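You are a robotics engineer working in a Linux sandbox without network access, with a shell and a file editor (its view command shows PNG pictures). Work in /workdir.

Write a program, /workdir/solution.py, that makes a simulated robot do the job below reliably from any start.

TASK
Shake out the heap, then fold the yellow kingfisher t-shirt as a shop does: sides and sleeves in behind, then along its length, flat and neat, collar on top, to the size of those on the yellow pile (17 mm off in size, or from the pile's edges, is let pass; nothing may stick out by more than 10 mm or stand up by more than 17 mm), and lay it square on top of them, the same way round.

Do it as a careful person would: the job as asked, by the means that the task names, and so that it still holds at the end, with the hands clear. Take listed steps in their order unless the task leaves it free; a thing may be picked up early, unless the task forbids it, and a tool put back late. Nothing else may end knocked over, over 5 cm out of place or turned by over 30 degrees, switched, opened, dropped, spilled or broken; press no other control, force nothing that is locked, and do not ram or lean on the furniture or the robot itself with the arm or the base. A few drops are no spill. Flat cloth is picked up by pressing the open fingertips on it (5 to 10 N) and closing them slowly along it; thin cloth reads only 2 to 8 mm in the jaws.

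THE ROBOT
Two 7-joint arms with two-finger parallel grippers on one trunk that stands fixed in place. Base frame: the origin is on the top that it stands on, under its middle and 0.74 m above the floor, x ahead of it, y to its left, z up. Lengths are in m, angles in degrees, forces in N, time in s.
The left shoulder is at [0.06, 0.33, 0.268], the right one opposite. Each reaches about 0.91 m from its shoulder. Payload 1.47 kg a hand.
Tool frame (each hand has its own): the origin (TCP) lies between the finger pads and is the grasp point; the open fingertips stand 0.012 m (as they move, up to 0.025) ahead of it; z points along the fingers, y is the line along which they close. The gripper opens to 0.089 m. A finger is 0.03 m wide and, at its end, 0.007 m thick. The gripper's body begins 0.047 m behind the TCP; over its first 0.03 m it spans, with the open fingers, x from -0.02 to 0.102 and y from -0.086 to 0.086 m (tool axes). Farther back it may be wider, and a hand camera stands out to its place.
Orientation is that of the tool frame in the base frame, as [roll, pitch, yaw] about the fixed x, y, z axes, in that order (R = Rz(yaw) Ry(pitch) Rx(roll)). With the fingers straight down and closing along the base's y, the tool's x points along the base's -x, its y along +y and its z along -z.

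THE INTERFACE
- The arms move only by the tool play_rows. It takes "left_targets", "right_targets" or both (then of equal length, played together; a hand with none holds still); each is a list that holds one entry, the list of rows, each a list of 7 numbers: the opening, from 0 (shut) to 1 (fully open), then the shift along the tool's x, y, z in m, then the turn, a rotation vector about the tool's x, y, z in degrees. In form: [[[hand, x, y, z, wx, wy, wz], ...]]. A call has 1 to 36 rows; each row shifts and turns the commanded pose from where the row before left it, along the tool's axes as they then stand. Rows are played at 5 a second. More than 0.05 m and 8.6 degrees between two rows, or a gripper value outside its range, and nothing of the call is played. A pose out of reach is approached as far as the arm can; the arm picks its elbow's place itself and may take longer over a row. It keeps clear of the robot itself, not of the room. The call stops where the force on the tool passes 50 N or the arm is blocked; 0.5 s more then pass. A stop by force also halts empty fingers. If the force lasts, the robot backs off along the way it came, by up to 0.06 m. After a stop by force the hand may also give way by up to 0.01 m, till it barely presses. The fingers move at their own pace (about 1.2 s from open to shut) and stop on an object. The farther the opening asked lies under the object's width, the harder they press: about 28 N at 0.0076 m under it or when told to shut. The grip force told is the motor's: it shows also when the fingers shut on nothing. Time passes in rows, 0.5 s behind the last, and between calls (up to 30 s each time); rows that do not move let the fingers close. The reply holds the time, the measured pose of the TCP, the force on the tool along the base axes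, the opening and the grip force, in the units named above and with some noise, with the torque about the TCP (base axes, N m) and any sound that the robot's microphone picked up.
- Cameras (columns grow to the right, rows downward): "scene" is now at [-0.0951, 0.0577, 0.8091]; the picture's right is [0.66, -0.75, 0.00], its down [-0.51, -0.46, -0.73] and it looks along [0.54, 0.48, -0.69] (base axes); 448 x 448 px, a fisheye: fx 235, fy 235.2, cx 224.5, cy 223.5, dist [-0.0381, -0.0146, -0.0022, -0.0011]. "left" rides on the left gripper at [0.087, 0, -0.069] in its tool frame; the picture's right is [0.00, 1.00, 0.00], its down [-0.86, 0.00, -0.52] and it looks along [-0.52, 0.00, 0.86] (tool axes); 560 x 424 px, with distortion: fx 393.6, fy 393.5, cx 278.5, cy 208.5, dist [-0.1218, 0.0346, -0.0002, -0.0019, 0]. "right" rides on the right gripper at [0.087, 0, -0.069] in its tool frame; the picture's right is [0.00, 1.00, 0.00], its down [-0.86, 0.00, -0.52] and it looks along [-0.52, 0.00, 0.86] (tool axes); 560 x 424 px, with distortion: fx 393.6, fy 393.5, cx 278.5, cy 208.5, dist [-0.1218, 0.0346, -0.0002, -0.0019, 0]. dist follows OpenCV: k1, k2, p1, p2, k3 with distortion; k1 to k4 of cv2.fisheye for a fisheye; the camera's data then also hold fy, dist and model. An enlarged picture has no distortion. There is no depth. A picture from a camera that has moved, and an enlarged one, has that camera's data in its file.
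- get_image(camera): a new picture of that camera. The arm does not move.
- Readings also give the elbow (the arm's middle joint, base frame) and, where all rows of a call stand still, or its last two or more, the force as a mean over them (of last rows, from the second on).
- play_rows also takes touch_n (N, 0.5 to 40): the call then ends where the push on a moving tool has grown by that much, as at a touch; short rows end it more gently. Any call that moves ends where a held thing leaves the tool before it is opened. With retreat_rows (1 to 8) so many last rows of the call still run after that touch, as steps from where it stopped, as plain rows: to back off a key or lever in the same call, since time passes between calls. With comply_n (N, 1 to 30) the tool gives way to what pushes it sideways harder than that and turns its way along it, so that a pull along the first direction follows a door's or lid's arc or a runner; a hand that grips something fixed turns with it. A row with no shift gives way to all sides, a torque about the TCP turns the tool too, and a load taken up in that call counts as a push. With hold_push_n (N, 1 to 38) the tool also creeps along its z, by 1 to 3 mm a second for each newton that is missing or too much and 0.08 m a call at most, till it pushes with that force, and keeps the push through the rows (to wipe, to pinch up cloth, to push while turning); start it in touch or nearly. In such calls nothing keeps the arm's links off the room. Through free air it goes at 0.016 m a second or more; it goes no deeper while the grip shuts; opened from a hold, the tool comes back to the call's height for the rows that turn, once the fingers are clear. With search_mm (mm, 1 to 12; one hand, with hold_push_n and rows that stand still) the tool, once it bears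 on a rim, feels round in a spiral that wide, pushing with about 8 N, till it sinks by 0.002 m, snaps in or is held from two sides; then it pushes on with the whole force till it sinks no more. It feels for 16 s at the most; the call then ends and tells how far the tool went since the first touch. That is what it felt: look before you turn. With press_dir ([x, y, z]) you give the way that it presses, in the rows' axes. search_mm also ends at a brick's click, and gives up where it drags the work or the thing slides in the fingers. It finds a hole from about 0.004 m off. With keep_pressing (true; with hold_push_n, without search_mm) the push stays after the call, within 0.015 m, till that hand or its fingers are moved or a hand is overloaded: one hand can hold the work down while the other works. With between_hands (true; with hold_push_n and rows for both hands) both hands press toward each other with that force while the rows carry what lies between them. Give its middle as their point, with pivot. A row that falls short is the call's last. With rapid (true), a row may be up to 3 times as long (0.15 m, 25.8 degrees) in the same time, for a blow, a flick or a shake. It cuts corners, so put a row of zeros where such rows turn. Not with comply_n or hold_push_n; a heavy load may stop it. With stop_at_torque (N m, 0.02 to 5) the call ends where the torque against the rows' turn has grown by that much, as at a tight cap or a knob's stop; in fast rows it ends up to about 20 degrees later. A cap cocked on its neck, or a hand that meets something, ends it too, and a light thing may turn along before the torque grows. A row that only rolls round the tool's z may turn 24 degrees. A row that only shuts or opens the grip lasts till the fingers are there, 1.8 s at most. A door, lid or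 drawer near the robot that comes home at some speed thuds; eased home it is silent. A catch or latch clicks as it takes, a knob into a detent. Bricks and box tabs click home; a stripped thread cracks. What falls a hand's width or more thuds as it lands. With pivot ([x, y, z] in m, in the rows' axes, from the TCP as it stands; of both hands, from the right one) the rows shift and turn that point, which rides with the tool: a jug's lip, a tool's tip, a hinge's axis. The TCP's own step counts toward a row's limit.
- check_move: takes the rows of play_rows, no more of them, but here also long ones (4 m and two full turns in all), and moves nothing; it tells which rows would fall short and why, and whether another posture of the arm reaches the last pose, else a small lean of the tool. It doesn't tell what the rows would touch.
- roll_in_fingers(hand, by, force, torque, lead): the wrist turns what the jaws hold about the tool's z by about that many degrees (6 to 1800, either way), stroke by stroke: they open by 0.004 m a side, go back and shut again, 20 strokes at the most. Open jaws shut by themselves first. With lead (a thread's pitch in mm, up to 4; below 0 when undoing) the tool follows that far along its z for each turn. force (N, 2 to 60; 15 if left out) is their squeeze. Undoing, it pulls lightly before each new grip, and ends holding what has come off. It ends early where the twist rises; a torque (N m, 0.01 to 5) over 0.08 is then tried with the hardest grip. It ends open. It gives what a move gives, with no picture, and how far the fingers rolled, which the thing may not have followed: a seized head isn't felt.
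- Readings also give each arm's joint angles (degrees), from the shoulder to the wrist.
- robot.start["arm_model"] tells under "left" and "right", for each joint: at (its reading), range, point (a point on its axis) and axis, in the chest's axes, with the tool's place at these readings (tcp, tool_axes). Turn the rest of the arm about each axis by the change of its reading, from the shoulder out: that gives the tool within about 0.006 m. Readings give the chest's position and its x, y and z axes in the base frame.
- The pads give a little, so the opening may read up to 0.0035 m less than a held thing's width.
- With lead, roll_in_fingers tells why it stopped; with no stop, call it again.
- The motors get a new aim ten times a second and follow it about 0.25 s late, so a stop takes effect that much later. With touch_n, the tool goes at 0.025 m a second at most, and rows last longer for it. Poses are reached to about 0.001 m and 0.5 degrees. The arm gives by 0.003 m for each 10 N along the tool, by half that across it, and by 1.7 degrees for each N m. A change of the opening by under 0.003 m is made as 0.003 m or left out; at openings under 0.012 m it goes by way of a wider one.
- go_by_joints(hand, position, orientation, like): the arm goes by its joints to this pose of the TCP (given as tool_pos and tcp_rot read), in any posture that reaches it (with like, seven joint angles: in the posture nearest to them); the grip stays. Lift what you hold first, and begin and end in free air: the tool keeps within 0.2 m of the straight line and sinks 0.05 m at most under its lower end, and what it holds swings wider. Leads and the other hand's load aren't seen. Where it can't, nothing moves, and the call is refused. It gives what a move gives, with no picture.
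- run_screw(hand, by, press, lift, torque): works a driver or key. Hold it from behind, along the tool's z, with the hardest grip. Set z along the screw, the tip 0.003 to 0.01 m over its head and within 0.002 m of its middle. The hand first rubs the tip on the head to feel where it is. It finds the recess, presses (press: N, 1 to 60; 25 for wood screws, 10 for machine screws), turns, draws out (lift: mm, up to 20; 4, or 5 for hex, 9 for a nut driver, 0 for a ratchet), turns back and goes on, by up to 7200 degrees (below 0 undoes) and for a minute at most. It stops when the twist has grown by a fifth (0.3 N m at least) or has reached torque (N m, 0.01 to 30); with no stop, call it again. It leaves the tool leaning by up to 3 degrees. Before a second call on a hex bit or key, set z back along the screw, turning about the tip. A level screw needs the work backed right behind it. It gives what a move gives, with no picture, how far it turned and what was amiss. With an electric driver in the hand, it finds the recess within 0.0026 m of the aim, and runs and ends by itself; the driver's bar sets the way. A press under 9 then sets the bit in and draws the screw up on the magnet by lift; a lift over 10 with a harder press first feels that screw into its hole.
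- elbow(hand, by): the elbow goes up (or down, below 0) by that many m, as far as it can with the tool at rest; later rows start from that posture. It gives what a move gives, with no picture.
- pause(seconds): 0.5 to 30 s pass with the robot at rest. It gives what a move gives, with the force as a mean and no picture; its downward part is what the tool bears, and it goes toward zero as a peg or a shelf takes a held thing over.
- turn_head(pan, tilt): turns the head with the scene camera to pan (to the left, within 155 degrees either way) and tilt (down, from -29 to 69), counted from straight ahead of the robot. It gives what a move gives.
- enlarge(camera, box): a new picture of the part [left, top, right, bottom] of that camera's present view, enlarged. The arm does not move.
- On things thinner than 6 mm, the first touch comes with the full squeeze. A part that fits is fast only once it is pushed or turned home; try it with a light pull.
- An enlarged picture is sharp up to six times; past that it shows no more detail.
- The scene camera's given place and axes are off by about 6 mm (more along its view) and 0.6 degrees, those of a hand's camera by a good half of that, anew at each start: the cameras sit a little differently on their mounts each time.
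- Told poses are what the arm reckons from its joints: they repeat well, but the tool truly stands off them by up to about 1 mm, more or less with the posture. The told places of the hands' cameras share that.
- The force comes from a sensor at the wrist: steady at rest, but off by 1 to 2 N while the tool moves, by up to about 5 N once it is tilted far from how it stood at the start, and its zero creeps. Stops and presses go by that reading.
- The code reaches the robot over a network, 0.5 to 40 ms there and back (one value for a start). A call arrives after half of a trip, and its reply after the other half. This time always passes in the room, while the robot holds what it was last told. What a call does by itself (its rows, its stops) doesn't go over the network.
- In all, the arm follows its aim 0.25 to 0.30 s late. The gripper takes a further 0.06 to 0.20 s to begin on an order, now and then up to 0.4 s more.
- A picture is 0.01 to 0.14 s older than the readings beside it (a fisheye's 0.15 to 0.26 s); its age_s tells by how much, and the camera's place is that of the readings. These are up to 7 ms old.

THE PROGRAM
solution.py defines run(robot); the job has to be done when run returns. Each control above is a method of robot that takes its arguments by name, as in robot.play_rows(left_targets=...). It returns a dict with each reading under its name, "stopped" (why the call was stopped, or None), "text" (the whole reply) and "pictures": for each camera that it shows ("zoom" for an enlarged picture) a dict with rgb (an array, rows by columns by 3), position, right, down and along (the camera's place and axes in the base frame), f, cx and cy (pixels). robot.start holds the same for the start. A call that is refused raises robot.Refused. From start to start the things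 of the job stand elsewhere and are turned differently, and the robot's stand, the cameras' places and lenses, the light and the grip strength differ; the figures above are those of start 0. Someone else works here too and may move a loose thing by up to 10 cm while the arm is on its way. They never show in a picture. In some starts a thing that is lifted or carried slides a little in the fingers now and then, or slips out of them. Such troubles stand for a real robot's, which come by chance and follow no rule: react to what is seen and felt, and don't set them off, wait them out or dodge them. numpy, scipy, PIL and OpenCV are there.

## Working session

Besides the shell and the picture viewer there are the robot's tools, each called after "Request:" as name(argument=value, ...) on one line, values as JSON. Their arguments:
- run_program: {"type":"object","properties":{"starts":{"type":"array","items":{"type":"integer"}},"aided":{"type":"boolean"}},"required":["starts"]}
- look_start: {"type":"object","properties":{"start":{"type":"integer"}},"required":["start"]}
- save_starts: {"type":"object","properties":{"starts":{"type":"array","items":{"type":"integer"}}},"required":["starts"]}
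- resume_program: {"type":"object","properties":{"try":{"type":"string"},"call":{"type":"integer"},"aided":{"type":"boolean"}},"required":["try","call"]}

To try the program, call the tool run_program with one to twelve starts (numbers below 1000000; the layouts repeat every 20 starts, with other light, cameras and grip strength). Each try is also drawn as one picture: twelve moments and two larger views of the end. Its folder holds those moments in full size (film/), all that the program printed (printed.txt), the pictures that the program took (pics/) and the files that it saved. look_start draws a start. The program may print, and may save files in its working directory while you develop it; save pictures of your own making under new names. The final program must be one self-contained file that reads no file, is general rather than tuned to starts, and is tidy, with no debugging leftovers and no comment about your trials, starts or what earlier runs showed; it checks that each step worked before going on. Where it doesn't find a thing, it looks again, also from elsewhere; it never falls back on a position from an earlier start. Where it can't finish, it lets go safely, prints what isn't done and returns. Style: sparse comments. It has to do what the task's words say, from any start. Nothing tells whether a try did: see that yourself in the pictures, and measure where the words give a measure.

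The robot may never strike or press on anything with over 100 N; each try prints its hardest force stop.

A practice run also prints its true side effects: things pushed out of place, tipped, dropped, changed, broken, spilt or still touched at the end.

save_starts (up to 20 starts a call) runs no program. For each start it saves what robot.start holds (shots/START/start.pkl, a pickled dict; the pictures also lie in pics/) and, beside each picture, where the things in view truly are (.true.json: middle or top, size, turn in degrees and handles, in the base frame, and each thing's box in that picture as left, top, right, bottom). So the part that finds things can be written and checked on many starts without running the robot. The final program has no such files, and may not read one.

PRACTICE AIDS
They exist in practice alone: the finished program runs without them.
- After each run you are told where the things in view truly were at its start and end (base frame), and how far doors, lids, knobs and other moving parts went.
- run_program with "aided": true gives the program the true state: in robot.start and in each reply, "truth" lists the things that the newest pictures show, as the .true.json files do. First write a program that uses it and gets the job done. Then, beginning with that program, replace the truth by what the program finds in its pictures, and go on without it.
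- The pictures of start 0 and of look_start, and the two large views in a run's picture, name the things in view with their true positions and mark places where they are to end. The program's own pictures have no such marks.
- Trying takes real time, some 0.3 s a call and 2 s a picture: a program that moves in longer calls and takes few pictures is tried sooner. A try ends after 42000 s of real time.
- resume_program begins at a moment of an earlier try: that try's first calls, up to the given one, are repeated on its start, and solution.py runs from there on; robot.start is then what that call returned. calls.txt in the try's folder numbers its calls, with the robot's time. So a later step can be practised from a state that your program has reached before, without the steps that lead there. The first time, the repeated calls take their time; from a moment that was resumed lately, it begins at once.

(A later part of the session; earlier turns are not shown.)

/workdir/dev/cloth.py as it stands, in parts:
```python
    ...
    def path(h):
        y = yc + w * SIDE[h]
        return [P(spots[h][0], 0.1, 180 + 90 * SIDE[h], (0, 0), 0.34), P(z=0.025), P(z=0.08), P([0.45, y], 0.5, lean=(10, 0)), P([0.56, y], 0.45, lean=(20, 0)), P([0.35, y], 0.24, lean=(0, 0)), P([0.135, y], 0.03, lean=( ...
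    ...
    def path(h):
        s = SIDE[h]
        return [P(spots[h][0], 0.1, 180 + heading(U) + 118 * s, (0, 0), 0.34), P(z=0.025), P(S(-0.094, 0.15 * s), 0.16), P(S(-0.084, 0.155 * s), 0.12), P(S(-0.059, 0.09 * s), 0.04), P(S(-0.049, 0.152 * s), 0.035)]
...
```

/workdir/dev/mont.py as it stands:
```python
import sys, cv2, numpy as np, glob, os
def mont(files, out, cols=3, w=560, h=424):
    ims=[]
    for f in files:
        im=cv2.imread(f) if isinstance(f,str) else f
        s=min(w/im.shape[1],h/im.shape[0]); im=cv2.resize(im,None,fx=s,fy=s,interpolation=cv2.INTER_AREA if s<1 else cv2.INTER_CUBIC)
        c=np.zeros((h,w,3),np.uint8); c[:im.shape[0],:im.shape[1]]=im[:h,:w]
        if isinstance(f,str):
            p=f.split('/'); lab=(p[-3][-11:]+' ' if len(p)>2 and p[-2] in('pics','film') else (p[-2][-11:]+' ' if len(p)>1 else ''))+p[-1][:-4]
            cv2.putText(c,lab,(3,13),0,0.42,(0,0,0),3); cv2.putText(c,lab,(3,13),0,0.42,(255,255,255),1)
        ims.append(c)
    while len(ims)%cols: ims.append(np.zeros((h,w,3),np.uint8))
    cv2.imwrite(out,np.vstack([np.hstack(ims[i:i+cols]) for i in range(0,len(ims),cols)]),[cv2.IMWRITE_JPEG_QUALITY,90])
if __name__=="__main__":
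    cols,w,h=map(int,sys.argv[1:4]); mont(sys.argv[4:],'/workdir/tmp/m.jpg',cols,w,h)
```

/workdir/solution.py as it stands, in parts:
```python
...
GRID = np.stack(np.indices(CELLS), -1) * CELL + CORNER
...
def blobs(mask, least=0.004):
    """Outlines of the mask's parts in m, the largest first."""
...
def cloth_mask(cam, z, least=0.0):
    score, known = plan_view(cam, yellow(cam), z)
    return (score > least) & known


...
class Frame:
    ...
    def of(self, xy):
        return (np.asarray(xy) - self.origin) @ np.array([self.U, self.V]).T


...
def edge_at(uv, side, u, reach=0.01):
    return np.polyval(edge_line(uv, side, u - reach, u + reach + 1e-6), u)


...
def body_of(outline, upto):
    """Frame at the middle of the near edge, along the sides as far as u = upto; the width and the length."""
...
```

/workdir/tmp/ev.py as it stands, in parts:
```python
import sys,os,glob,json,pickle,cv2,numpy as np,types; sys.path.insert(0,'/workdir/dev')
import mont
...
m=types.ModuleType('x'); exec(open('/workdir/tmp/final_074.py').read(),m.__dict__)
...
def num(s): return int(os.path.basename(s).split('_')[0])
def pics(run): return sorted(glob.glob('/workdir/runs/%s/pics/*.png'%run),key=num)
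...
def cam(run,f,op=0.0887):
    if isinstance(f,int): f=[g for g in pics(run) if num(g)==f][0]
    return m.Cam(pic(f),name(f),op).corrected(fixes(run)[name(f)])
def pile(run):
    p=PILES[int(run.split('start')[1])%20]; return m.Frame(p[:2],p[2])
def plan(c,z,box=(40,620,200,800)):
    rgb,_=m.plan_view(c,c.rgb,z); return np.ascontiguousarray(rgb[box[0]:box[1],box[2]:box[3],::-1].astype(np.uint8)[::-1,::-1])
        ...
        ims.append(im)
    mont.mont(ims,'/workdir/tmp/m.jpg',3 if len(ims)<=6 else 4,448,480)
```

View /workdir/tmp/m075.jpg

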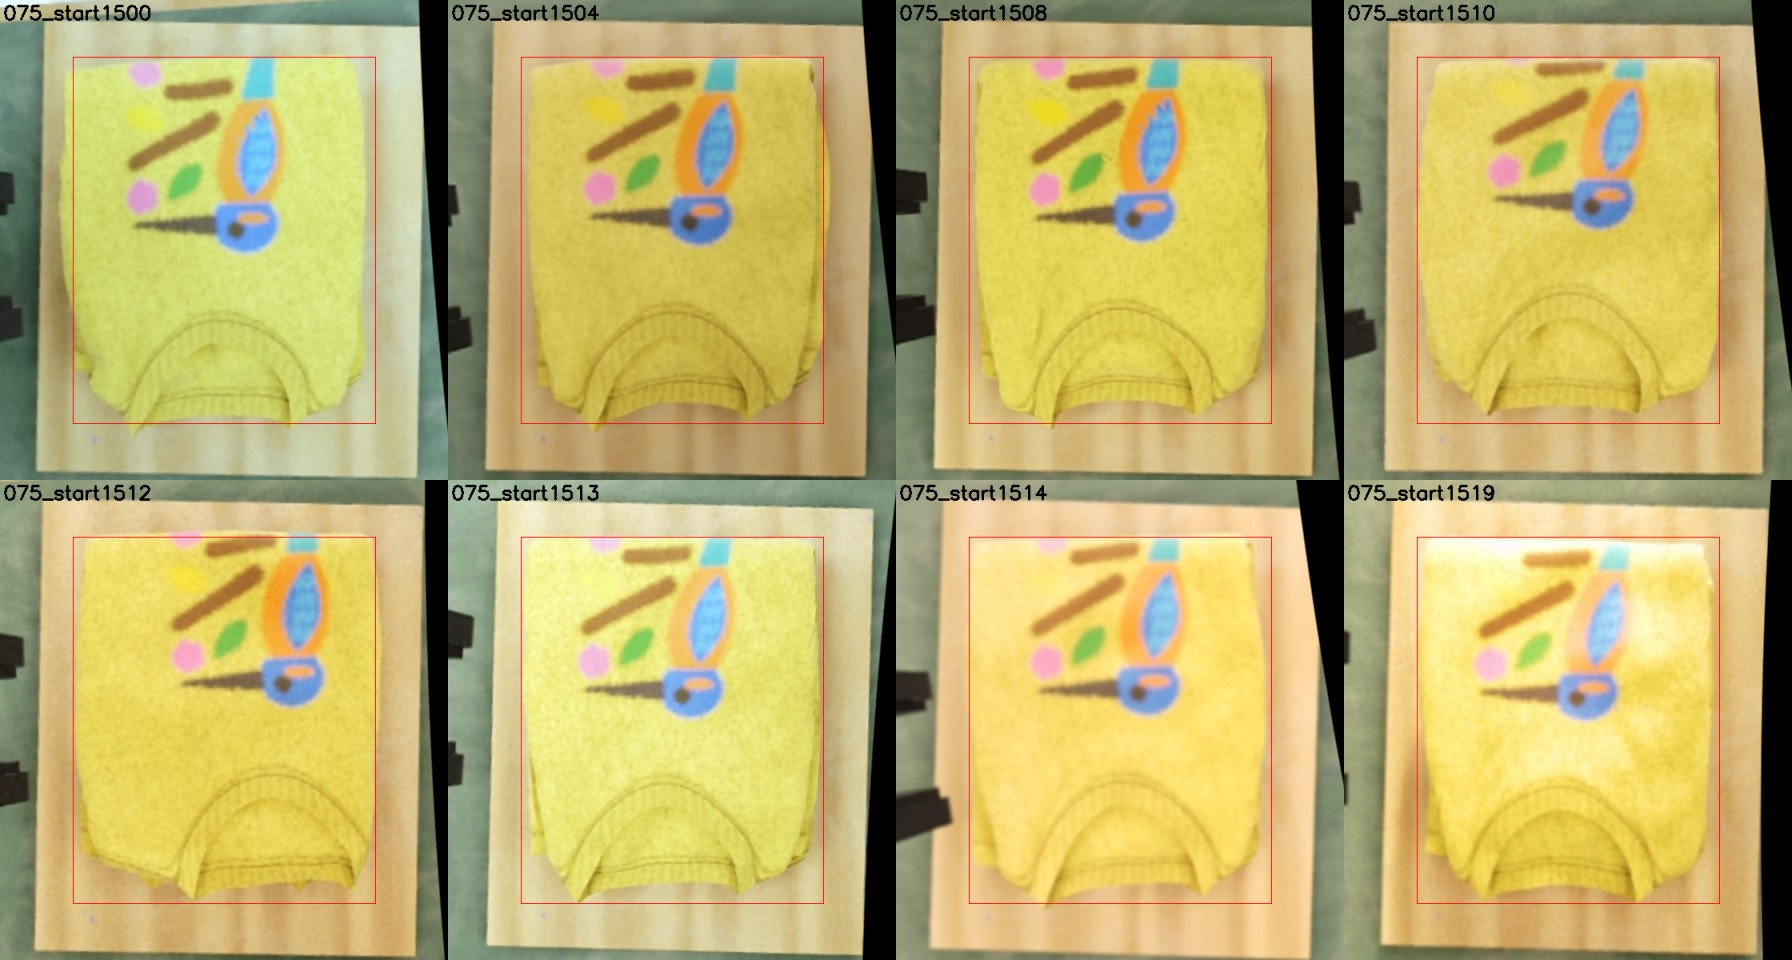

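View /workdir/tmp/m074.jpg

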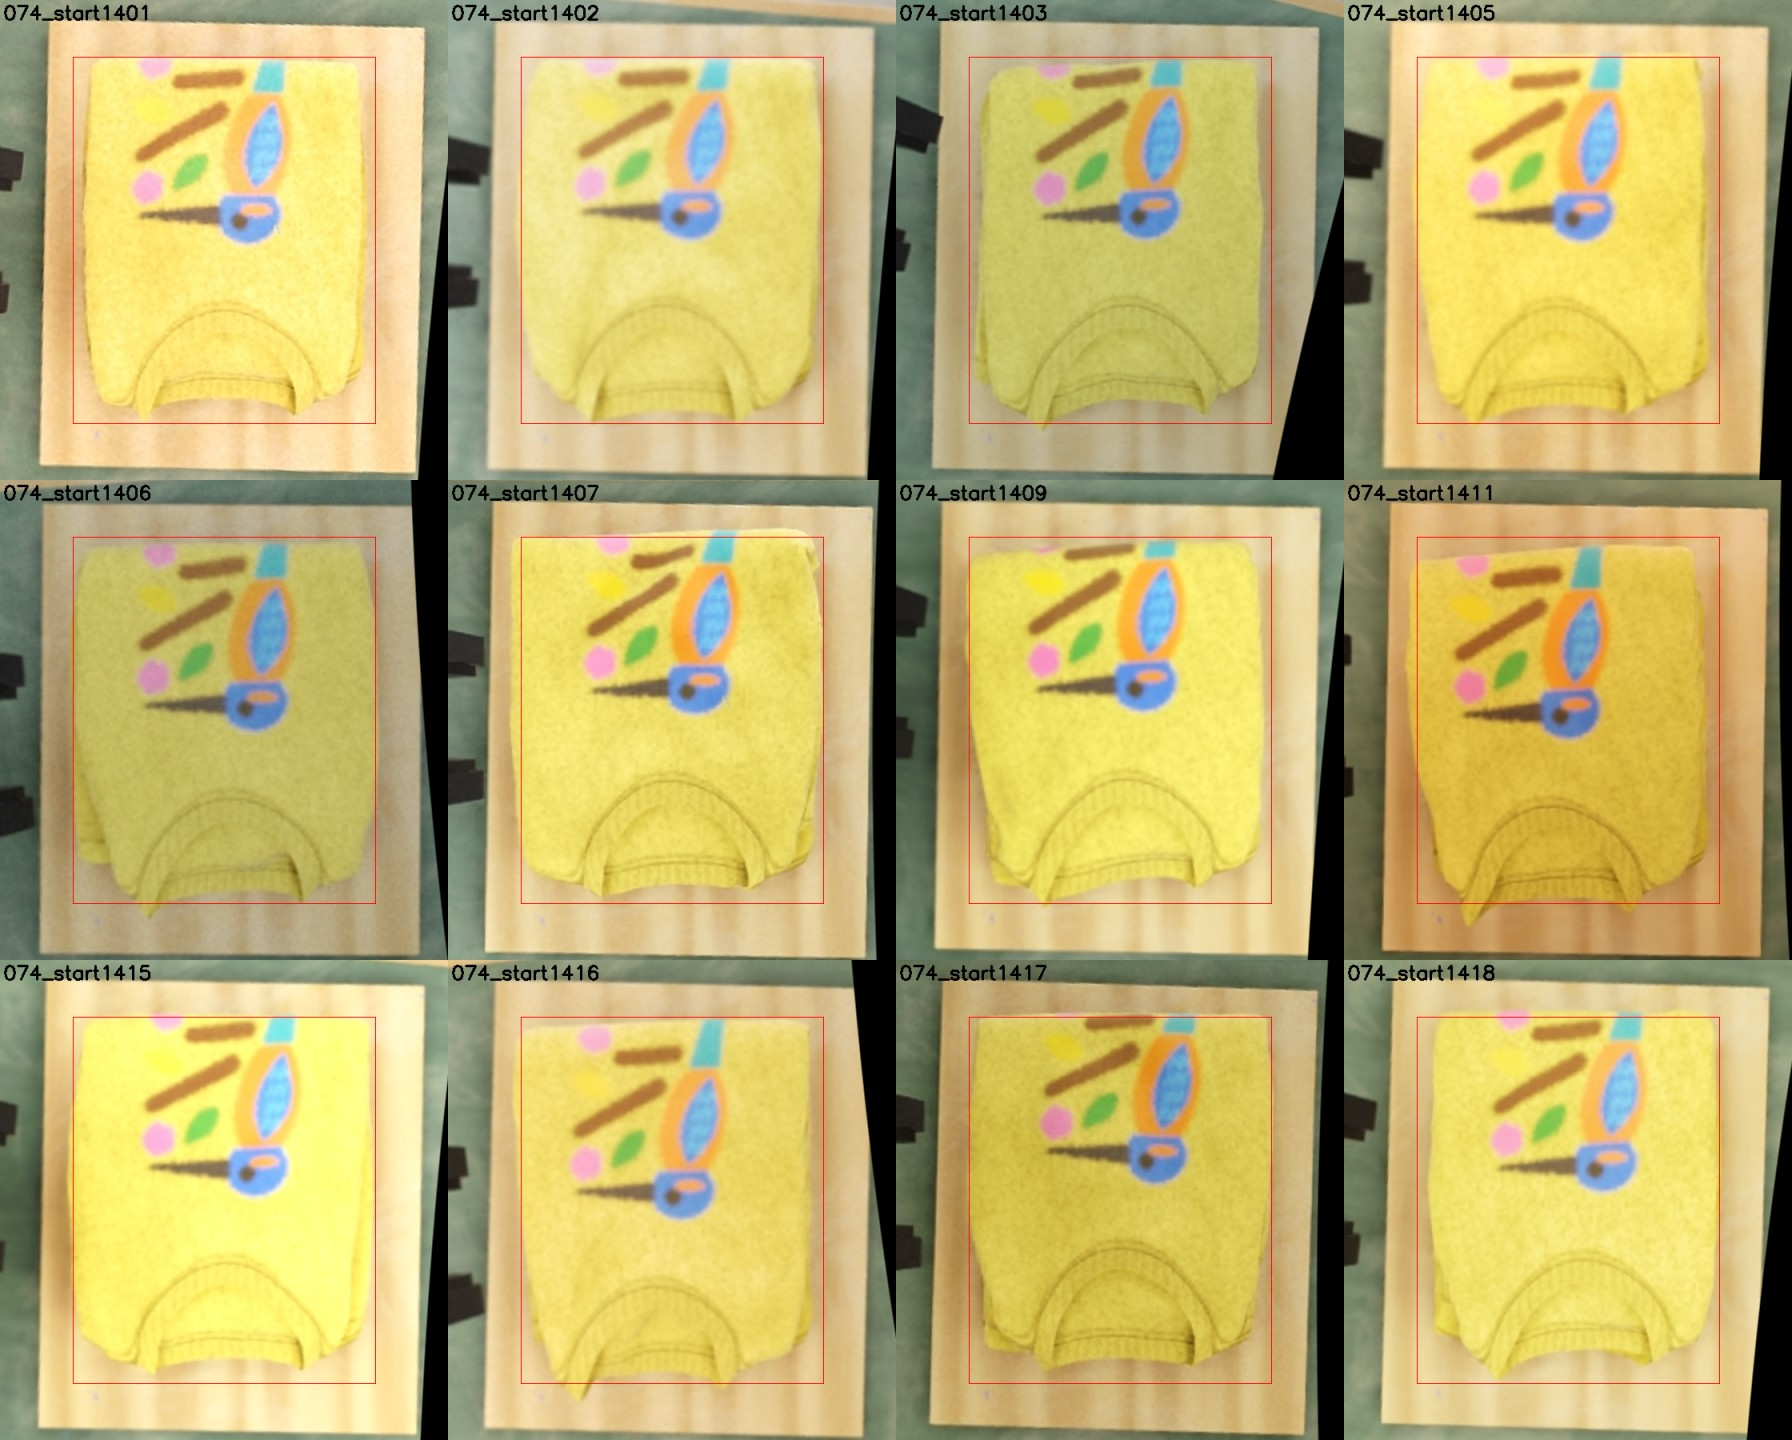

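View /workdir/runs/075_start1512/film.png

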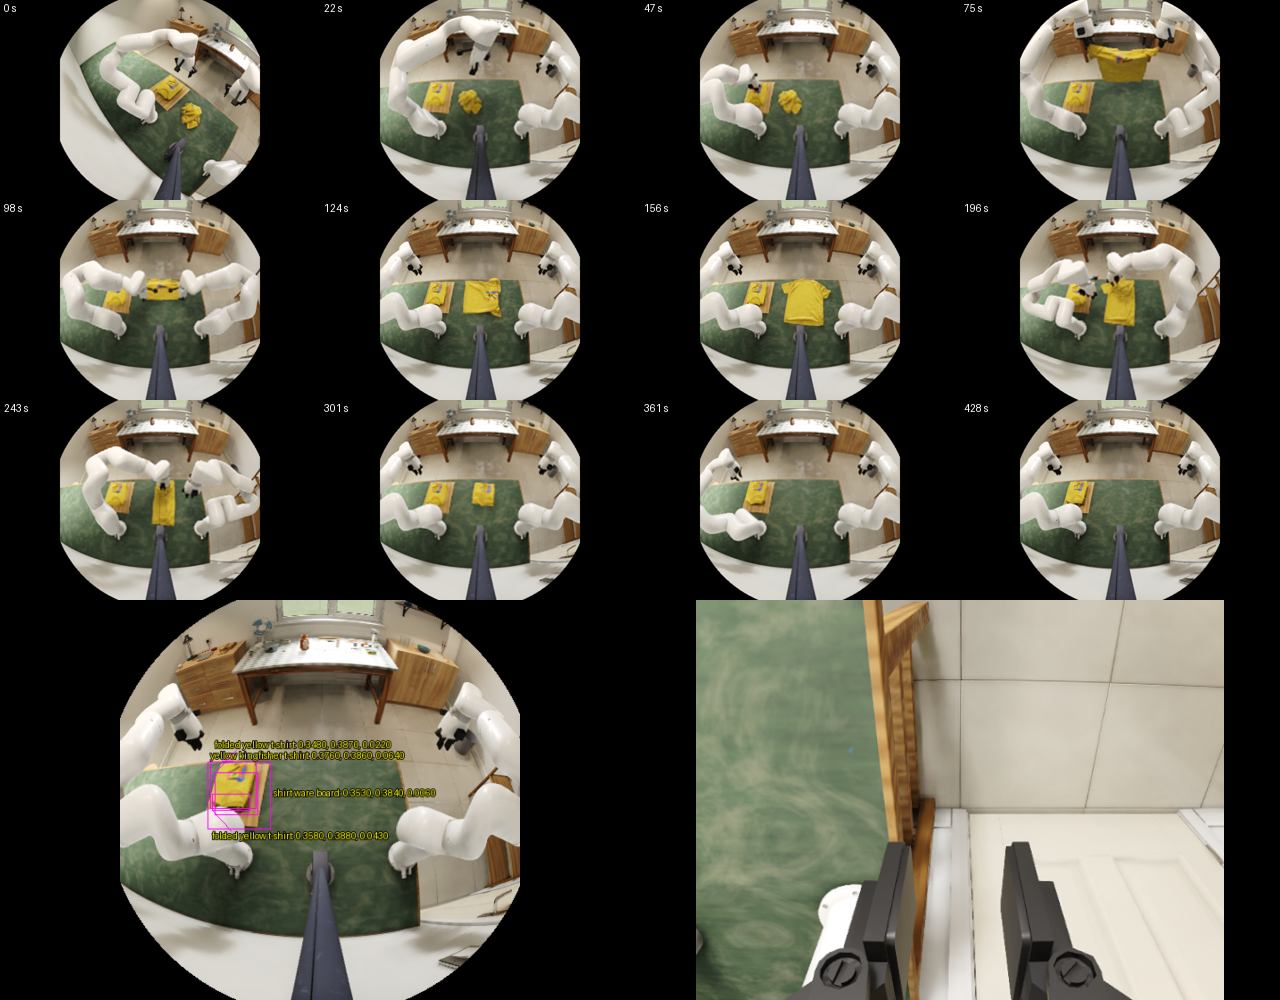

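```bash
cd /workdir; grep -nE "^def |^class |^    def " solution.py; ls runs/075_start1512/pics | grep zoom.png; awk '{printf "%s:%s:%s  ", $1,$2,$4}' runs/075_start1512/calls.txt
```

```text
51:class Upset(Exception):
55:class Unreachable(Upset):
59:class Hitch(Upset):
63:class Stopped(Hitch):
67:def rz(deg):
71:def about(axis, deg):
76:def frame(yaw, lean_x=0.0, lean_y=0.0):
81:def unit(deg):
85:def heading(v):
89:def lean_of(r):
94:def yaw_of(r, lean):
98:def nearest(angle, to, period=360.0):
102:class Cam:
103:    def __init__(self, pic, name, opening=0.0):
117:    def hide_fingers(self, opening):
125:    def corrected(self, fix):
133:    def project(self, pts):
151:    def rays(self, px):
161:    def on_plane(self, px, z=0.0):
172:def plan_view(cam, image, z=0.0):
182:def table_texture(cam):
195:def matches(a, b, half=24, reach=24):
214:def calibrate(cams):
225:    def landing(cam, rays, fixes):
230:    def misfit(x):
239:def yellowness(rgb):
244:def yellow(cam):
260:def blue(cam, tail=False):
268:def share_of(mask, cam, points):
274:def print_share(cam, points, tail=False):
278:def cloth_share(cam, points):
282:def blobs(mask, least=0.004):
291:def cells(points):
295:def filled(outline, grow=0.0):
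304:def hull(points):
310:def raised(points, z):
314:def cloth_mask(cam, z, least=0.0):
319:def folded_outlines(cam, z):
325:def plan_redness(cam, z=0.0):
330:def far_edge(cam):
338:def on_board(cam, outline, z):
344:def bare_share(cam, region, z):
351:def same_shape(a, b):
358:def height_of(top, other, outline, z):
363:    def sample(k, at):
371:class Frame:
374:    def __init__(self, origin, angle):
378:    def at(self, u, v):
381:    def of(self, xy):
385:def edge_line(uv, side, low, high):
399:def folded_shirt(cam, outline, z):
414:def edge_at(uv, side, u, reach=0.01):
418:def bulge(uv, side):
427:def corners_of(outline, reach=25, widest=128):
437:def find_hem(outline):
455:def body_of(outline, upto):
466:def far_ends(outline, clearance, hem, kept):
492:class Arm:
499:    def __init__(self, hand, model, chest):
509:    def forward(self, q):
522:    def toward(self, q, pos, rot, steps, free=1.0):
531:    def postures(self, pose, yaws, twists):
537:    def balls(self, q):
546:    def follow(self, q, rows, flips):
563:def choose_postures(arms, rows, flips, shunned):
589:def P(xy=(np.nan, np.nan), z=np.nan, yaw=np.nan, lean=(np.nan, np.nan), grip=np.nan):
593:class Bot:
596:    def __init__(self, robot):
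608:    def pos(self, h):
611:    def rot(self, h):
614:    def force(self, h):
617:    def opening(self, h):
620:    def pose(self, h):
630:    def take(self, reply):
634:    def play(self, paths, **opts):
660:    def route(self, goals, step=0.048, turn=8.2, start=None):
678:    def go(self, goals, step=0.048, turn=8.2, wait=0, **opts):
682:    def jump(self, h, pose, q):
687:    def plan(self, goals, flips=(0, 180)):
693:    def jumps(self, places):
705:    def stage(self, goals, flips=(0, 180)):
714:    def park(self, hands=HANDS):
720:    def look(self, name):
724:    def zoom(self, points):
734:def tip_pose(xy, z, yaw, lean=(0, 0), gap=0.0):
739:def view_pose(xy, yaw):
745:def abreast(stations, twist):
753:def shoulder_pose(h, tip, axis, hang, slopes):
765:def drawn_off(pose, away, in_turns=False):
778:class Pile(collections.namedtuple("Pile", "frame length width top")):
779:    def clearance(self, points):
783:    def has_moved(self, cam):
789:class Folder(Bot):
794:    def look_down(self, xy, yaws=(90, 270, 180)):
802:    def tune_cameras(self):
812:    def find_pile(self):
834:    def loose_cloth(self, cam, z):
842:    def survey(self, z=0.005):
862:    def has_moved(self):
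871:    def pinch(self, spots, then, tilts=THIN, flips=(0, 180)):
928:    def holds(self, h):
931:    def carry(self, goals, turns, step=0.04, **opts):
941:    def release(self, away, in_turns=False):
948:    def let_go(self):
956:    def rise(self):
962:    def drop(self):
967:    def shake_out(self, hem, kept):
1000:    def lay_by_hem(self, f, hem_half, across):
1036:    def lies_flat(self):
1051:    def spread(self):
1066:    def press_sleeves(self):
1074:    def pat(self, places, angle, z, clear, lean=(0, 0), staged=False):
1084:    def fold_side(self, s):
1128:    def fold_up(self):
1170:    def tuck_in(self):
1186:    def hem_is_loose(self, h, line):
1193:    def stack(self):
1250:    def feel_top(self, gap, lowest=0.006):
1262:    def smooth(self):
1275:    def faults(self):
1287:    def take_off(self):
1298:    def fold_and_stack(self):
1315:    def attempt(self):
1321:def run(robot):
006_zoom.png
007_zoom.png
047_zoom.png
056_zoom.png
073_zoom.png
082_zoom.png
087_zoom.png
093_zoom.png
102_zoom.png
106_zoom.png
113_zoom.png
121_zoom.png
130_zoom.png
134_zoom.png
149_zoom.png
153_zoom.png
167_zoom.png
171_zoom.png
176_zoom.png
184_zoom.png
215_zoom.png
219_zoom.png
227_zoom.png
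229_zoom.png
1:1.5:turn_head  2:4.7:go_by_joints  3:7.7:go_by_joints  4:7.7:get_image  5:7.8:enlarge  6:7.8:enlarge  7:11.5:go_by_joints  8:11.5:get_image  9:16.4:go_by_joints  10:16.4:get_image  11:18.4:go_by_joints  12:22.4:go_by_joints  13:22.4:get_image  14:27.4:go_by_joints  15:27.4:get_image  16:31.1:go_by_joints  17:31.1:get_image  18:32.7:go_by_joints  19:32.7:get_image  20:35.5:go_by_joints  21:36.5:play_rows  22:37.3:play_rows  23:38.0:play_rows  24:38.8:play_rows  25:39.5:play_rows  26:40.3:play_rows  27:41.0:play_rows  28:41.8:play_rows  29:42.5:play_rows  30:43.3:play_rows  31:44.0:play_rows  32:44.8:play_rows  33:45.6:play_rows  34:46.3:play_rows  35:47.1:play_rows  36:47.8:play_rows  37:49.1:play_rows  38:50.2:go_by_joints  39:50.2:get_image  40:50.6:enlarge  41:53.1:go_by_joints  42:53.1:get_image  43:55.5:go_by_joints  44:57.5:go_by_joints  45:60.9:go_by_joints  46:62.0:play_rows  47:62.0:enlarge  48:63.5:play_rows  49:65.9:play_rows  50:69.6:play_rows  51:70.4:play_rows  52:71.2:play_rows  53:71.9:play_rows  54:72.7:play_rows  55:73.4:play_rows  56:74.2:play_rows  57:74.9:play_rows  58:75.7:play_rows  59:76.4:play_rows  60:77.2:play_rows  61:79.5:play_rows  62:79.5:enlarge  63:84.9:play_rows  64:86.7:play_rows  65:88.0:play_rows  66:91.1:go_by_joints  67:92.8:go_by_joints  68:92.8:get_image  69:93.1:enlarge  70:94.9:go_by_joints  71:96.7:go_by_joints  72:97.9:play_rows  73:97.9:enlarge  74:99.3:play_rows  75:101.7:play_rows  76:104.9:play_rows  77:107.3:play_rows  78:107.3:enlarge  79:114.6:play_rows  80:116.7:play_rows  81:118.0:play_rows  82:121.4:go_by_joints  83:124.2:go_by_joints  84:124.2:get_image  85:124.5:enlarge  86:126.7:go_by_joints  87:129.5:go_by_joints  88:130.6:play_rows  89:130.6:enlarge  90:132.1:play_rows  91:134.5:play_rows  92:138.7:play_rows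  93:141.2:play_rows  94:141.2:enlarge  95:146.0:play_rows  96:147.7:play_rows  97:150.5:play_rows  98:152.8:go_by_joints  99:155.6:go_by_joints  100:155.6:get_image  101:155.9:enlarge  102:158.9:go_by_joints  103:161.8:go_by_joints  104:168.8:play_rows  105:170.6:play_rows  106:173.4:go_by_joints  107:175.5:go_by_joints  108:175.5:get_image  109:175.8:enlarge  110:179.4:go_by_joints  111:182.5:go_by_joints  112:184.7:play_rows  113:184.7:enlarge  114:186.1:play_rows  115:188.5:play_rows  116:192.2:play_rows  117:194.2:play_rows  118:196.0:play_rows  119:203.8:play_rows  120:207.8:play_rows  121:209.5:play_rows  122:213.3:go_by_joints  123:215.6:go_by_joints  124:215.6:get_image  125:215.9:enlarge  126:219.2:go_by_joints  127:223.0:go_by_joints  128:224.5:play_rows  129:224.5:enlarge  130:226.0:play_rows  131:228.4:play_rows  132:231.3:play_rows  133:233.3:play_rows  134:235.1:play_rows  135:242.8:play_rows  136:246.8:play_rows  137:247.8:play_rows  138:251.4:go_by_joints  139:253.5:go_by_joints  140:253.5:get_image  141:253.8:enlarge  142:257.8:go_by_joints  143:261.4:go_by_joints  144:262.7:play_rows  145:262.7:enlarge  146:264.1:play_rows  147:266.5:play_rows  148:268.1:play_rows  149:268.1:enlarge  150:272.0:play_rows  151:274.7:play_rows  152:276.6:play_rows  153:281.2:go_by_joints  154:284.9:go_by_joints  155:284.9:get_image  156:285.2:enlarge  157:287.5:go_by_joints  158:295.4:play_rows  159:297.8:play_rows  160:298.7:play_rows  161:301.4:go_by_joints  162:304.1:go_by_joints  163:304.1:get_image  164:305.6:go_by_joints  165:305.6:get_image  166:308.4:go_by_joints  167:309.4:play_rows  168:310.9:play_rows  169:311.7:play_rows  170:312.4:play_rows  171:313.2:play_rows  172:314.0:play_rows  173:314.7:play_rows  174:315.5:play_rows  175:316.2:play_rows  176:317.0:play_rows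  177:317.7:play_rows  178:318.5:play_rows  179:320.1:play_rows  180:320.8:play_rows  181:321.6:play_rows  182:322.9:play_rows  183:324.1:go_by_joints  184:324.1:get_image  185:324.4:enlarge  186:328.2:go_by_joints  187:332.6:go_by_joints  188:333.8:play_rows  189:333.8:enlarge  190:335.2:play_rows  191:338.1:play_rows  192:339.3:play_rows  193:339.3:get_image  194:339.3:get_image  195:342.3:play_rows  196:342.3:enlarge  197:346.3:play_rows  198:346.3:enlarge  199:350.1:play_rows  200:355.6:play_rows  201:357.6:play_rows  202:361.2:go_by_joints  203:363.6:go_by_joints  204:364.5:play_rows  205:365.3:play_rows  206:366.0:play_rows  207:366.8:play_rows  208:367.6:play_rows  209:368.3:play_rows  210:369.1:play_rows  211:370.2:play_rows  212:378.0:play_rows  213:378.7:play_rows  214:379.9:play_rows  215:386.4:play_rows  216:387.4:play_rows  217:393.8:play_rows  218:394.7:play_rows  219:396.2:go_by_joints  220:402.4:play_rows  221:403.3:play_rows  222:406.0:go_by_joints  223:411.9:play_rows  224:412.9:play_rows  225:415.6:go_by_joints  226:421.5:play_rows  227:422.4:play_rows  228:425.2:go_by_joints  229:425.2:get_image  230:428.0:go_by_joints  231:428.1:get_image  
```

```bash
cd /workdir && sed -n '427,465p;834,861p;1036,1127p' solution.py; ls runs/075_start1512/pics | grep png | sed -n '100,160p' | tr '\n' ' '
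cat > tmp/v1512.py <<'E'
import sys; sys.path.insert(0,'/workdir/tmp'); sys.path.insert(0,'/workdir/dev')
from ev import *
run='075_start1512'
ims=[]
for n in (113,121,134,153):
    c=cam(run,n); im=plan(c,0.005); cv2.putText(im,str(n),(4,24),0,0.8,(255,255,255),2); ims.append(im)
mont.mont(ims,'/workdir/tmp/m.jpg',2,600,580)
E
python3 tmp/v1512.py
```

```text
def corners_of(outline, reach=25, widest=128):
    """Indices of the outline's outward corners."""
    back, ahead = (np.roll(outline, k, 0) - outline for k in (reach, -reach))
    turn = back[:, 0] * ahead[:, 1] - back[:, 1] * ahead[:, 0]
    angle = np.degrees(np.arctan2(np.abs(turn), (back * ahead).sum(1)))
    angle[~filled(outline)[cells(outline + (back + ahead) / 3)]] = 180
    angle += 1e-6 * np.arange(len(angle))
    return np.flatnonzero((angle < widest) & (angle == ndimage.minimum_filter1d(angle, 2 * reach, mode="wrap")))


def find_hem(outline):
    """Frame at the middle of a straight edge as long as the hem, with u into the cloth, and half its length."""
    inside = GRID[filled(outline)][::5]
    best, found = 0.26, None
    for a, b in itertools.permutations(outline[np.union1d(corners_of(outline), corners_of(outline, 45))], 2):
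        half = np.linalg.norm(a - b) / 2
        if not 0.85 < half / HEM_HALF < 1.08:
            continue
        f = Frame((a + b) / 2, heading(a - b) - 90)
        u, v = f.of(inside).T
        band = (u > 0) & (u < 0.07) & (np.abs(v) < half)
        stray = (u < 0.07) & (np.abs(v) < half + 0.08) & ~band
        misfit = abs(1 - (band.sum() - stray.sum()) * 5 * CELL**2 / (0.14 * half)) + abs(1 - half / HEM_HALF)
        if misfit < best:
            best, found = misfit, (f, half)
    return found


def body_of(outline, upto):
    """Frame at the middle of the near edge, along the sides as far as u = upto; the width and the length."""
    f = Frame((outline[:, 0].min(), outline[:, 1].mean()), 0)
    for _ in range(3):
        left, right = (edge_line(f.of(outline), s, 0.025, upto) for s in (1, -1))
        f = Frame(f.at(0, (left[1] + right[1]) / 2), f.angle + math.degrees(math.atan((left[0] + right[0]) / 2)))
        width = np.polyval(left - right, upto / 2)
        f = Frame(f.at(edge_at(f.of(outline)[:, ::-1], -1, 0, 0.4 * width), 0), f.angle)
    return f, width, f.of(outline)[:, 0].max()


    def loose_cloth(self, cam, z):
        """The camera's plan of yellow cloth other than the pile."""
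        f, length, width, top = self.pile
        box = [(*f.at(u * length, v * width), h) for u in (-0.58, 0.58) for v in (-0.58, 0.58) for h in (0, top + 0.05 * self.stacked)]
        mask = cloth_mask(cam, z) & ~filled(hull(cam.on_plane(cam.project(box), z)[:, :2]))
        # In glare, the table's rim shows as a thin yellow streak.
        return ndimage.binary_opening(mask, np.ones((19, 1))) | mask & (GRID[..., 0] < self.brink - 0.012)

    def survey(self, z=0.005):
        """Finds the shirt's outline, taking its rim to lie at height z."""
        self.park()
        self.cam = self.look("scene")
        if self.pile.has_moved(self.cam):
            self.find_pile()
            self.park()
        found = blobs(self.loose_cloth(self.cam, z))
        if found:
            self.cam = self.zoom(raised(found[0], z))
            found = blobs(self.loose_cloth(self.cam, z))
        for xy in LOOKOUTS[::-1]:
            if not found:
                self.cam = self.look_down(xy)
                found = blobs(self.loose_cloth(self.cam, z))
        if not found:
            raise Upset("the shirt was not found")
        self.outline = found[0]
        return self.outline

    def lies_flat(self):
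        """Whether the shirt lies spread and face down before the trunk, its hem nearest."""
        try:
            f, width, _ = body_of(self.outline, 0.22)
        except Upset:
            return False
        u, v = f.of(self.outline).T
        rim = np.minimum(np.abs(u), np.abs(np.abs(v) - width / 2))[u < 0.21]
        neck = min(u[s * v > 0.02].max(initial=0) for s in (1, -1))
        shaped = (rim.max() < 0.028 and abs(width / (2 * HEM_HALF) - 1.02) < 0.05 and 1.35 < neck / (2 * HEM_HALF) < 1.47
                  and np.abs(v[u > neck - 0.008]).max() < 0.12 and min(v.max(), -v.min()) > width / 2 + 0.03)
        placed = (abs(f.angle) < 13 and f.origin[0] < 0.14 and abs(f.origin[1] - MIDDLE_Y) < 0.03
                  and self.pile.clearance(self.outline).min() > 0.026)
        return shaped and placed and print_share(self.cam, raised(self.outline, 0)) < 0.002

    def spread(self):
        """Shakes the shirt out and lays it flat."""
        tries, across, kept = 4, 75, None
        for _ in range(ROUNDS):
            self.survey()
            if self.shakes and self.lies_flat():
                return
            hem = self.shakes and find_hem(self.outline)
            if hem and tries and hem[0].origin[0] > 0.16:
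                with contextlib.suppress(Unreachable):
                    tries, across, kept = tries - 1, 75 if self.lay_by_hem(*hem, across) else 180, None
                    continue
            tries, across, kept = 4, 75, self.shake_out(hem, kept)
        raise Upset("the shirt could not be spread out")

    def press_sleeves(self):
        f, _, length = body_of(self.outline, 0.22)
        cloth = filled(self.outline)
        spots = ((0.089, 0.16), (0.124, 0.165), (0.159, 0.17), (0.114, 0.205), (0.144, 0.205))
        places = {h: [f.at(length - u, s * v) for u, v in spots] for h, s in SIDE.items()}
        places = {h: [p for p in ps if cloth[cells(p)] and self.pile.clearance(p) > 0.03] for h, ps in places.items()}
        self.pat({h: ps for h, ps in places.items() if ps}, {h: f.angle + 25 * s for h, s in SIDE.items()}, 0.002, 0.035)

    def pat(self, places, angle, z, clear, lean=(0, 0), staged=False):
        """Presses the cloth down to height z at these places, the fingers side by side across the angle."""
        if not staged:
            self.stage({h: [tip_pose(ps[0], z + 0.12, angle[h] + 180, lean)] + [tip_pose(p, z, angle[h] + 180, lean) for p in ps]
                        for h, ps in places.items()})
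        with contextlib.suppress(Stopped):
            self.go({h: [tip_pose(p, t, nearest(angle[h], self.pose(h)[3], 180), lean, 0.014)
                         for p in ps for t in (clear, clear - 0.001, z + 0.011, z, z, clear)] for h, ps in places.items()}, 0.045)
        self.go({h: P(z=z + 0.15) for h in places})

    def fold_side(self, s):
        """Folds the right (-1) and then the left (1) side over, with its sleeve."""
        f, width, length = body_of(self.survey(), 0.22)
        uv = f.of(self.outline)
        # The folds spread when they are pressed flat, most where the sleeves lie.
        wanted = self.pile.width - NARROWER
        if s < 0:
            hem_v, top_v = -wanted / 2
        elif abs(width - HEM_HALF - wanted[0] / 2) > 0.025:
            raise Upset("the right side did not stay folded")
        else:
            hem_v, top_v = wanted + (edge_at(uv, -1, 0.03, 0.02), edge_at(uv, -1, 0.37, 0.03))
        line = Frame(f.at(0.03, hem_v), heading(f.at(0.37, top_v) - f.at(0.03, hem_v)))
        v = edge_at(uv, s, 0.025) - s * 0.019
        hem = f.at(edge_at(uv[:, ::-1], -1, v) + 0.02, v)
        corner, inward, jaw = self.outline[np.argmax(uv @ (0.25, s))], f.angle - s * 60, JAW
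        cuff = corner + 0.017 * unit(inward) + 0.013 * unit(inward - s * 90)
        if s * f.of(corner)[1] < edge_at(uv, s, 0.2) * s + 0.058:
            # The sleeve is curled under: it goes over as it lies, held by its rolled edge.
            corner, inward, jaw = f.at(length - 0.115, edge_at(uv, s, length - 0.115)), f.angle - s * 97, JAW + 0.006
            cuff = corner + 0.021 * unit(inward)
        if self.pile.clearance(corner) < 0.023:
            raise Upset("the sleeve lies too near the pile")
        near, far = HANDS[::s]
        droop = np.clip(length - 0.118 - f.of(corner)[0], 0, 0.025)
        past_base = np.interp(np.linalg.norm(hem - SHOULDER[near]), (0.165, 0.195), (30, 0))
        spots = {near: (cuff, inward, jaw), far: (hem, f.angle - s * (90 + past_base), JAW)}

        def arc(h, lean):
            at, inward, _ = spots[h]
            slack, ahead, end = (CUFF_SLACK - droop / 2, droop, 0.012 if s < 0 else 0.02) if h == near else (HEM_SLACK, 0, 0.012)
            r = s * line.of(at)[1] - slack
            skew = nearest(inward - line.angle + s * 90, 0)
            return [tip_pose(at + line.U * ahead * t - s * line.V * r * (1 - math.cos(math.pi * t)),
                             0.72 * r * math.sin(math.pi * t) + end * min(1, 2 * t) + 0.002,
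                             nearest(inward + 90, 180, 180) - 2 * skew * t, s * line.V * lean * t) for t in np.arange(1, 13) / 12]

        options = [{near: arc(near, a), far: arc(far, b)} for a, b in ((25, 12), (25, 0), (12, 0), (0, 0))]
        paths = max(options, key=lambda paths: min(self.plan(paths)[1], 0.015))
        self.carry(paths, self.pinch(spots, paths), 0.048)
        self.release({h: 2 * line.angle - spots[h][1] + 180 for h in HANDS})
        self.go({near: P(lean=(0, 0)), far: P((0.25, -0.2 * s), 0.2, lean=(0, 0))})
        self.pat({near: [line.at(length - u, -s * v) for u, v in SLEEVE_PATS]}, {near: line.angle}, 0.005 + 0.001 * s, 0.045, staged=True)
```

View /workdir/tmp/m.jpg

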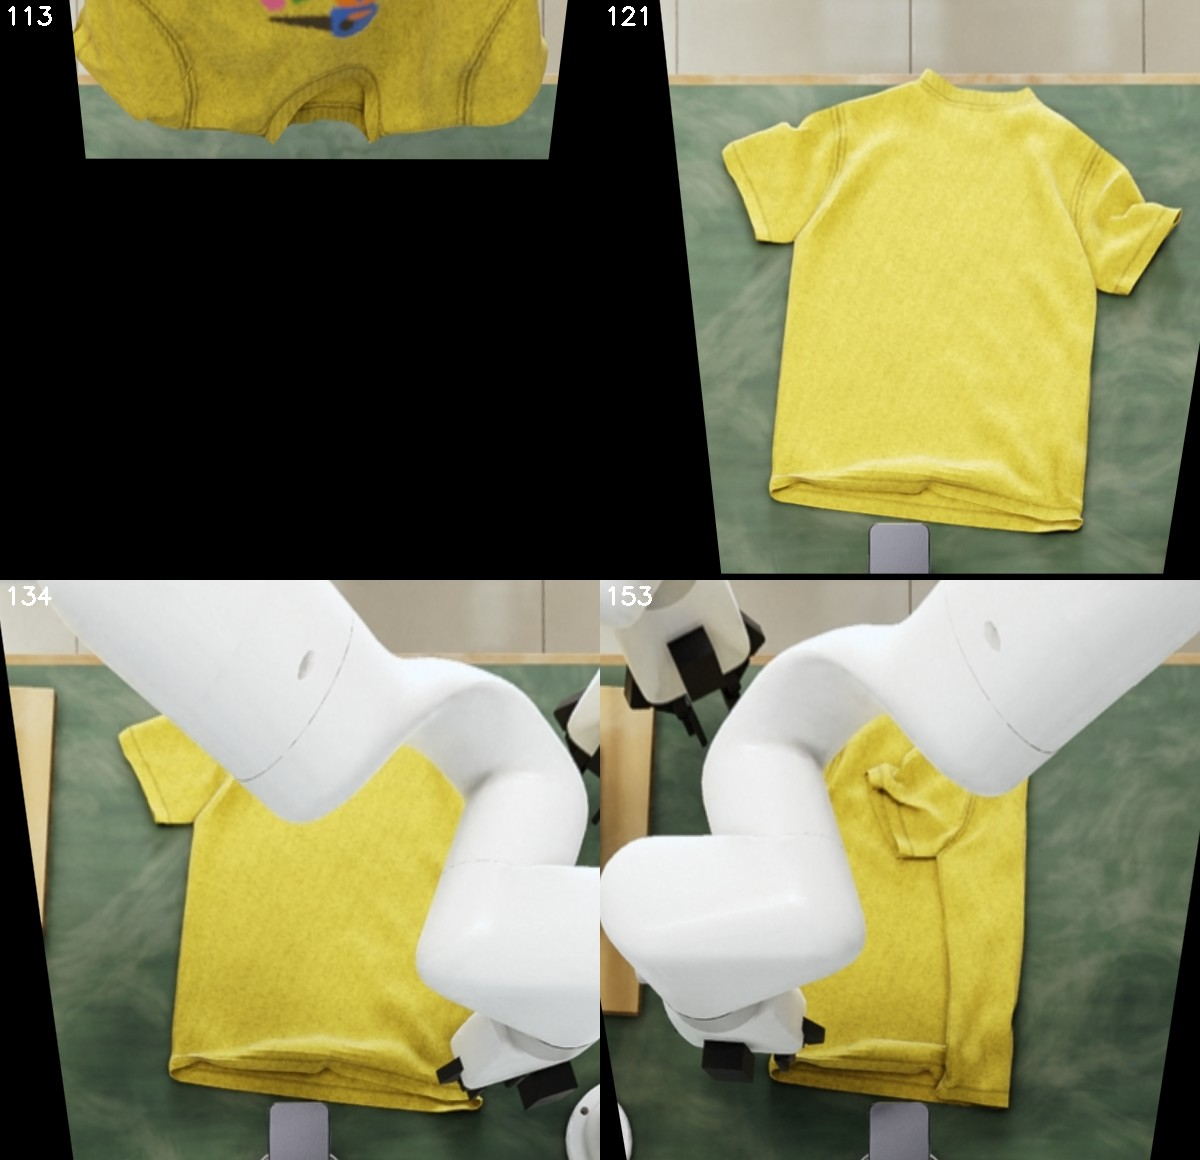

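```bash
cd /workdir && cat > tmp/v1512.py <<'E'
import sys; sys.path.insert(0,'/workdir/tmp'); sys.path.insert(0,'/workdir/dev')
from ev import *
ims=[]
for run in sorted(os.path.basename(r) for r in glob.glob('/workdir/runs/07[45]_*')):
    zs=[num(f) for f in pics(run) if f.endswith('zoom.png')]
    row=[]
    for k in (-12,-10,-8):
        c=cam(run,zs[k]); pf=pile(run)
        mask=m.cloth_mask(c,0.005)&(m.GRID[...,1]<pf.origin[1]-0.12)
        o=m.blobs(mask)[0]
        try:
            f,w,l=m.body_of(o,0.22); uv=f.of(o)
            top=uv[uv[:,0]>l-0.03]; cv_=(top[:,1].min()+top[:,1].max())/2
            row.append('%3d ang %5.1f w %3.0f collar %4.0f  edges@.37 %4.0f %4.0f'%(zs[k],f.angle,w*1e3,cv_*1e3,1e3*(m.edge_at(uv,-1,0.37,0.03)-cv_),1e3*(m.edge_at(uv,1,0.37,0.03)-cv_)))
        except Exception as e: row.append('%3d %r'%(zs[k],e))
        if run[-4:] in('1512','1513'):
            im=plan(c,0.005); cv2.putText(im,run[-4:]+' '+str(zs[k]),(4,24),0,0.8,(255,255,255),2); ims.append(im)
    print(run[-4:],' | '.join(row))
mont.mont(ims,'/workdir/tmp/m.jpg',3,600,580)
E
python3 tmp/v1512.py; grep -nE "^(NARROWER|CUFF_SLACK|HEM_SLACK|SLEEVE_PATS|HEM_HALF|JAW)" solution.py
```

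```text
1401 126 ang  -0.0 w 322 collar   -1  edges@.37 -192  180 | 144 ang   0.1 w 248 collar  -21  edges@.37  -98  161 | 162 ang   0.3 w 171 collar    1  edges@.37  -83   83
1402 110 ang  -4.7 w 315 collar    7  edges@.37 -174  176 | 130 ang  -4.9 w 252 collar  -20  edges@.37 -101  171 | 149 ang  -4.6 w 173 collar    2  edges@.37  -84   83
1403 106 ang  -0.1 w 323 collar    6  edges@.37 -205  189 | 126 ang   0.2 w 249 collar  -23  edges@.37  -98  183 | 145 ang   0.4 w 171 collar   -2  edges@.37  -81   83
1405 128 ang  -0.2 w 312 collar    6  edges@.37 -197  175 | 147 ang   0.3 w 246 collar  -18  edges@.37 -102  167 | 165 ang  -0.9 w 173 collar    2  edges@.37  -81   83
1406 112 ang  -7.6 w 317 collar    5  edges@.37 -193  181 | 131 ang  -6.6 w 245 collar  -23  edges@.37 -106  174 | 150 ang  -7.9 w 178 collar   -5  edges@.37  -85   89
1407 132 ang  -0.3 w 317 collar   -0  edges@.37 -201  182 | 152 ang  -0.2 w 245 collar  -20  edges@.37  -96  167 | 170 ang  -1.9 w 180 collar   11  edges@.37  -90   83
1409 129 ang   0.1 w 315 collar    4  edges@.37 -184  163 | 148 ang   0.4 w 248 collar  -24  edges@.37  -96  157 | 166 ang   0.8 w 176 collar   -5  edges@.37  -80   86
1411 114 ang   0.1 w 267 collar  150  edges@.37  -62   17 | 133 ang -11.9 w 189 collar   28  edges@.37  419 -440 | 152 ang  -5.3 w 174 collar   -4  edges@.37  -84   85
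1415 129 ang  -6.3 w 313 collar    3  edges@.37 -194  185 | 148 ang  -5.2 w 245 collar  -21  edges@.37  -99  176 | 166 ang  -5.3 w 177 collar   -1  edges@.37  -86   85
1416 110 ang  -5.1 w 318 collar    4  edges@.37 -196  194 | 132 ang  -5.8 w 244 collar  -23  edges@.37 -102  186 | 151 ang  -7.1 w 175 collar   -3  edges@.37  -83   84
1417 126 ang  -3.9 w 314 collar    3  edges@.37 -194  175 | 145 ang  -5.3 w 240 collar  -16  edges@.37  -94  161 | 165 ang  -5.1 w 181 collar    6  edges@.37  -86   86
1418 129 ang  -6.0 w 315 collar    2  edges@.37 -197  183 | 148 ang  -5.2 w 249 collar  -20  edges@.37 -100  174 | 167 ang  -4.5 w 175 collar   -4  edges@.37  -79   84
1500 112 ang  -5.4 w 314 collar    5  edges@.37 -194  184 | 132 ang  -5.4 w 250 collar  -22  edges@.37  -99  178 | 151 ang  -5.3 w 178 collar   -4  edges@.37  -82   88
1504 131 ang  -7.5 w 326 collar    6  edges@.37 -186  195 | 150 ang  -8.9 w 245 collar  -21  edges@.37  -98  178 | 168 ang  -9.7 w 176 collar    2  edges@.37  -83   82
1508 109 ang  -3.1 w 317 collar    0  edges@.37 -192  188 | 129 ang  -3.0 w 251 collar  -22  edges@.37 -101  179 | 148 ang  -2.6 w 174 collar   -2  edges@.37  -83   87
1510 126 ang  -5.1 w 311 collar    3  edges@.37 -174  188 | 145 ang  -7.5 w 241 collar  -20  edges@.37  -98  174 | 163 ang  -8.1 w 175 collar    7  edges@.37  -89   83
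1512 130 ang  -4.7 w 312 collar   -1  edges@.37 -163  198 | 149 ang  -5.3 w 242 collar  -26  edges@.37  -83  186 | 167 ang  -3.8 w 180 collar   -6  edges@.37  -80   93
1513 129 ang  -0.0 w 319 collar    0  edges@.37 -200  194 | 150 ang   0.1 w 248 collar  -23  edges@.37  -99  181 | 168 ang  -0.7 w 177 collar    1  edges@.37  -83   84
1514 109 ang  -4.7 w 319 collar    0  edges@.37 -199  188 | 129 ang  -4.4 w 242 collar  -23  edges@.37  -98  173 | 148 ang  -5.2 w 175 collar   -5  edges@.37  -80   82
1519 123 ang  -4.0 w 315 collar    2  edges@.37 -193  185 | 142 ang  -3.4 w 248 collar  -24  edges@.37  -97  179 | 160 ang  -3.3 w 179 collar   -3  edges@.37  -83   84
31:HEM_HALF = 0.158
32:JAW = 0.03
34:CUFF_SLACK, HEM_SLACK = 0.004, -0.002
35:NARROWER = np.array([0.006, 0.011])
47:SLEEVE_PATS = [(0.099, 0.022), (0.134, 0.022), (0.169, 0.022), (0.119, 0.067), (0.154, 0.067), (0.189, 0.067),
```

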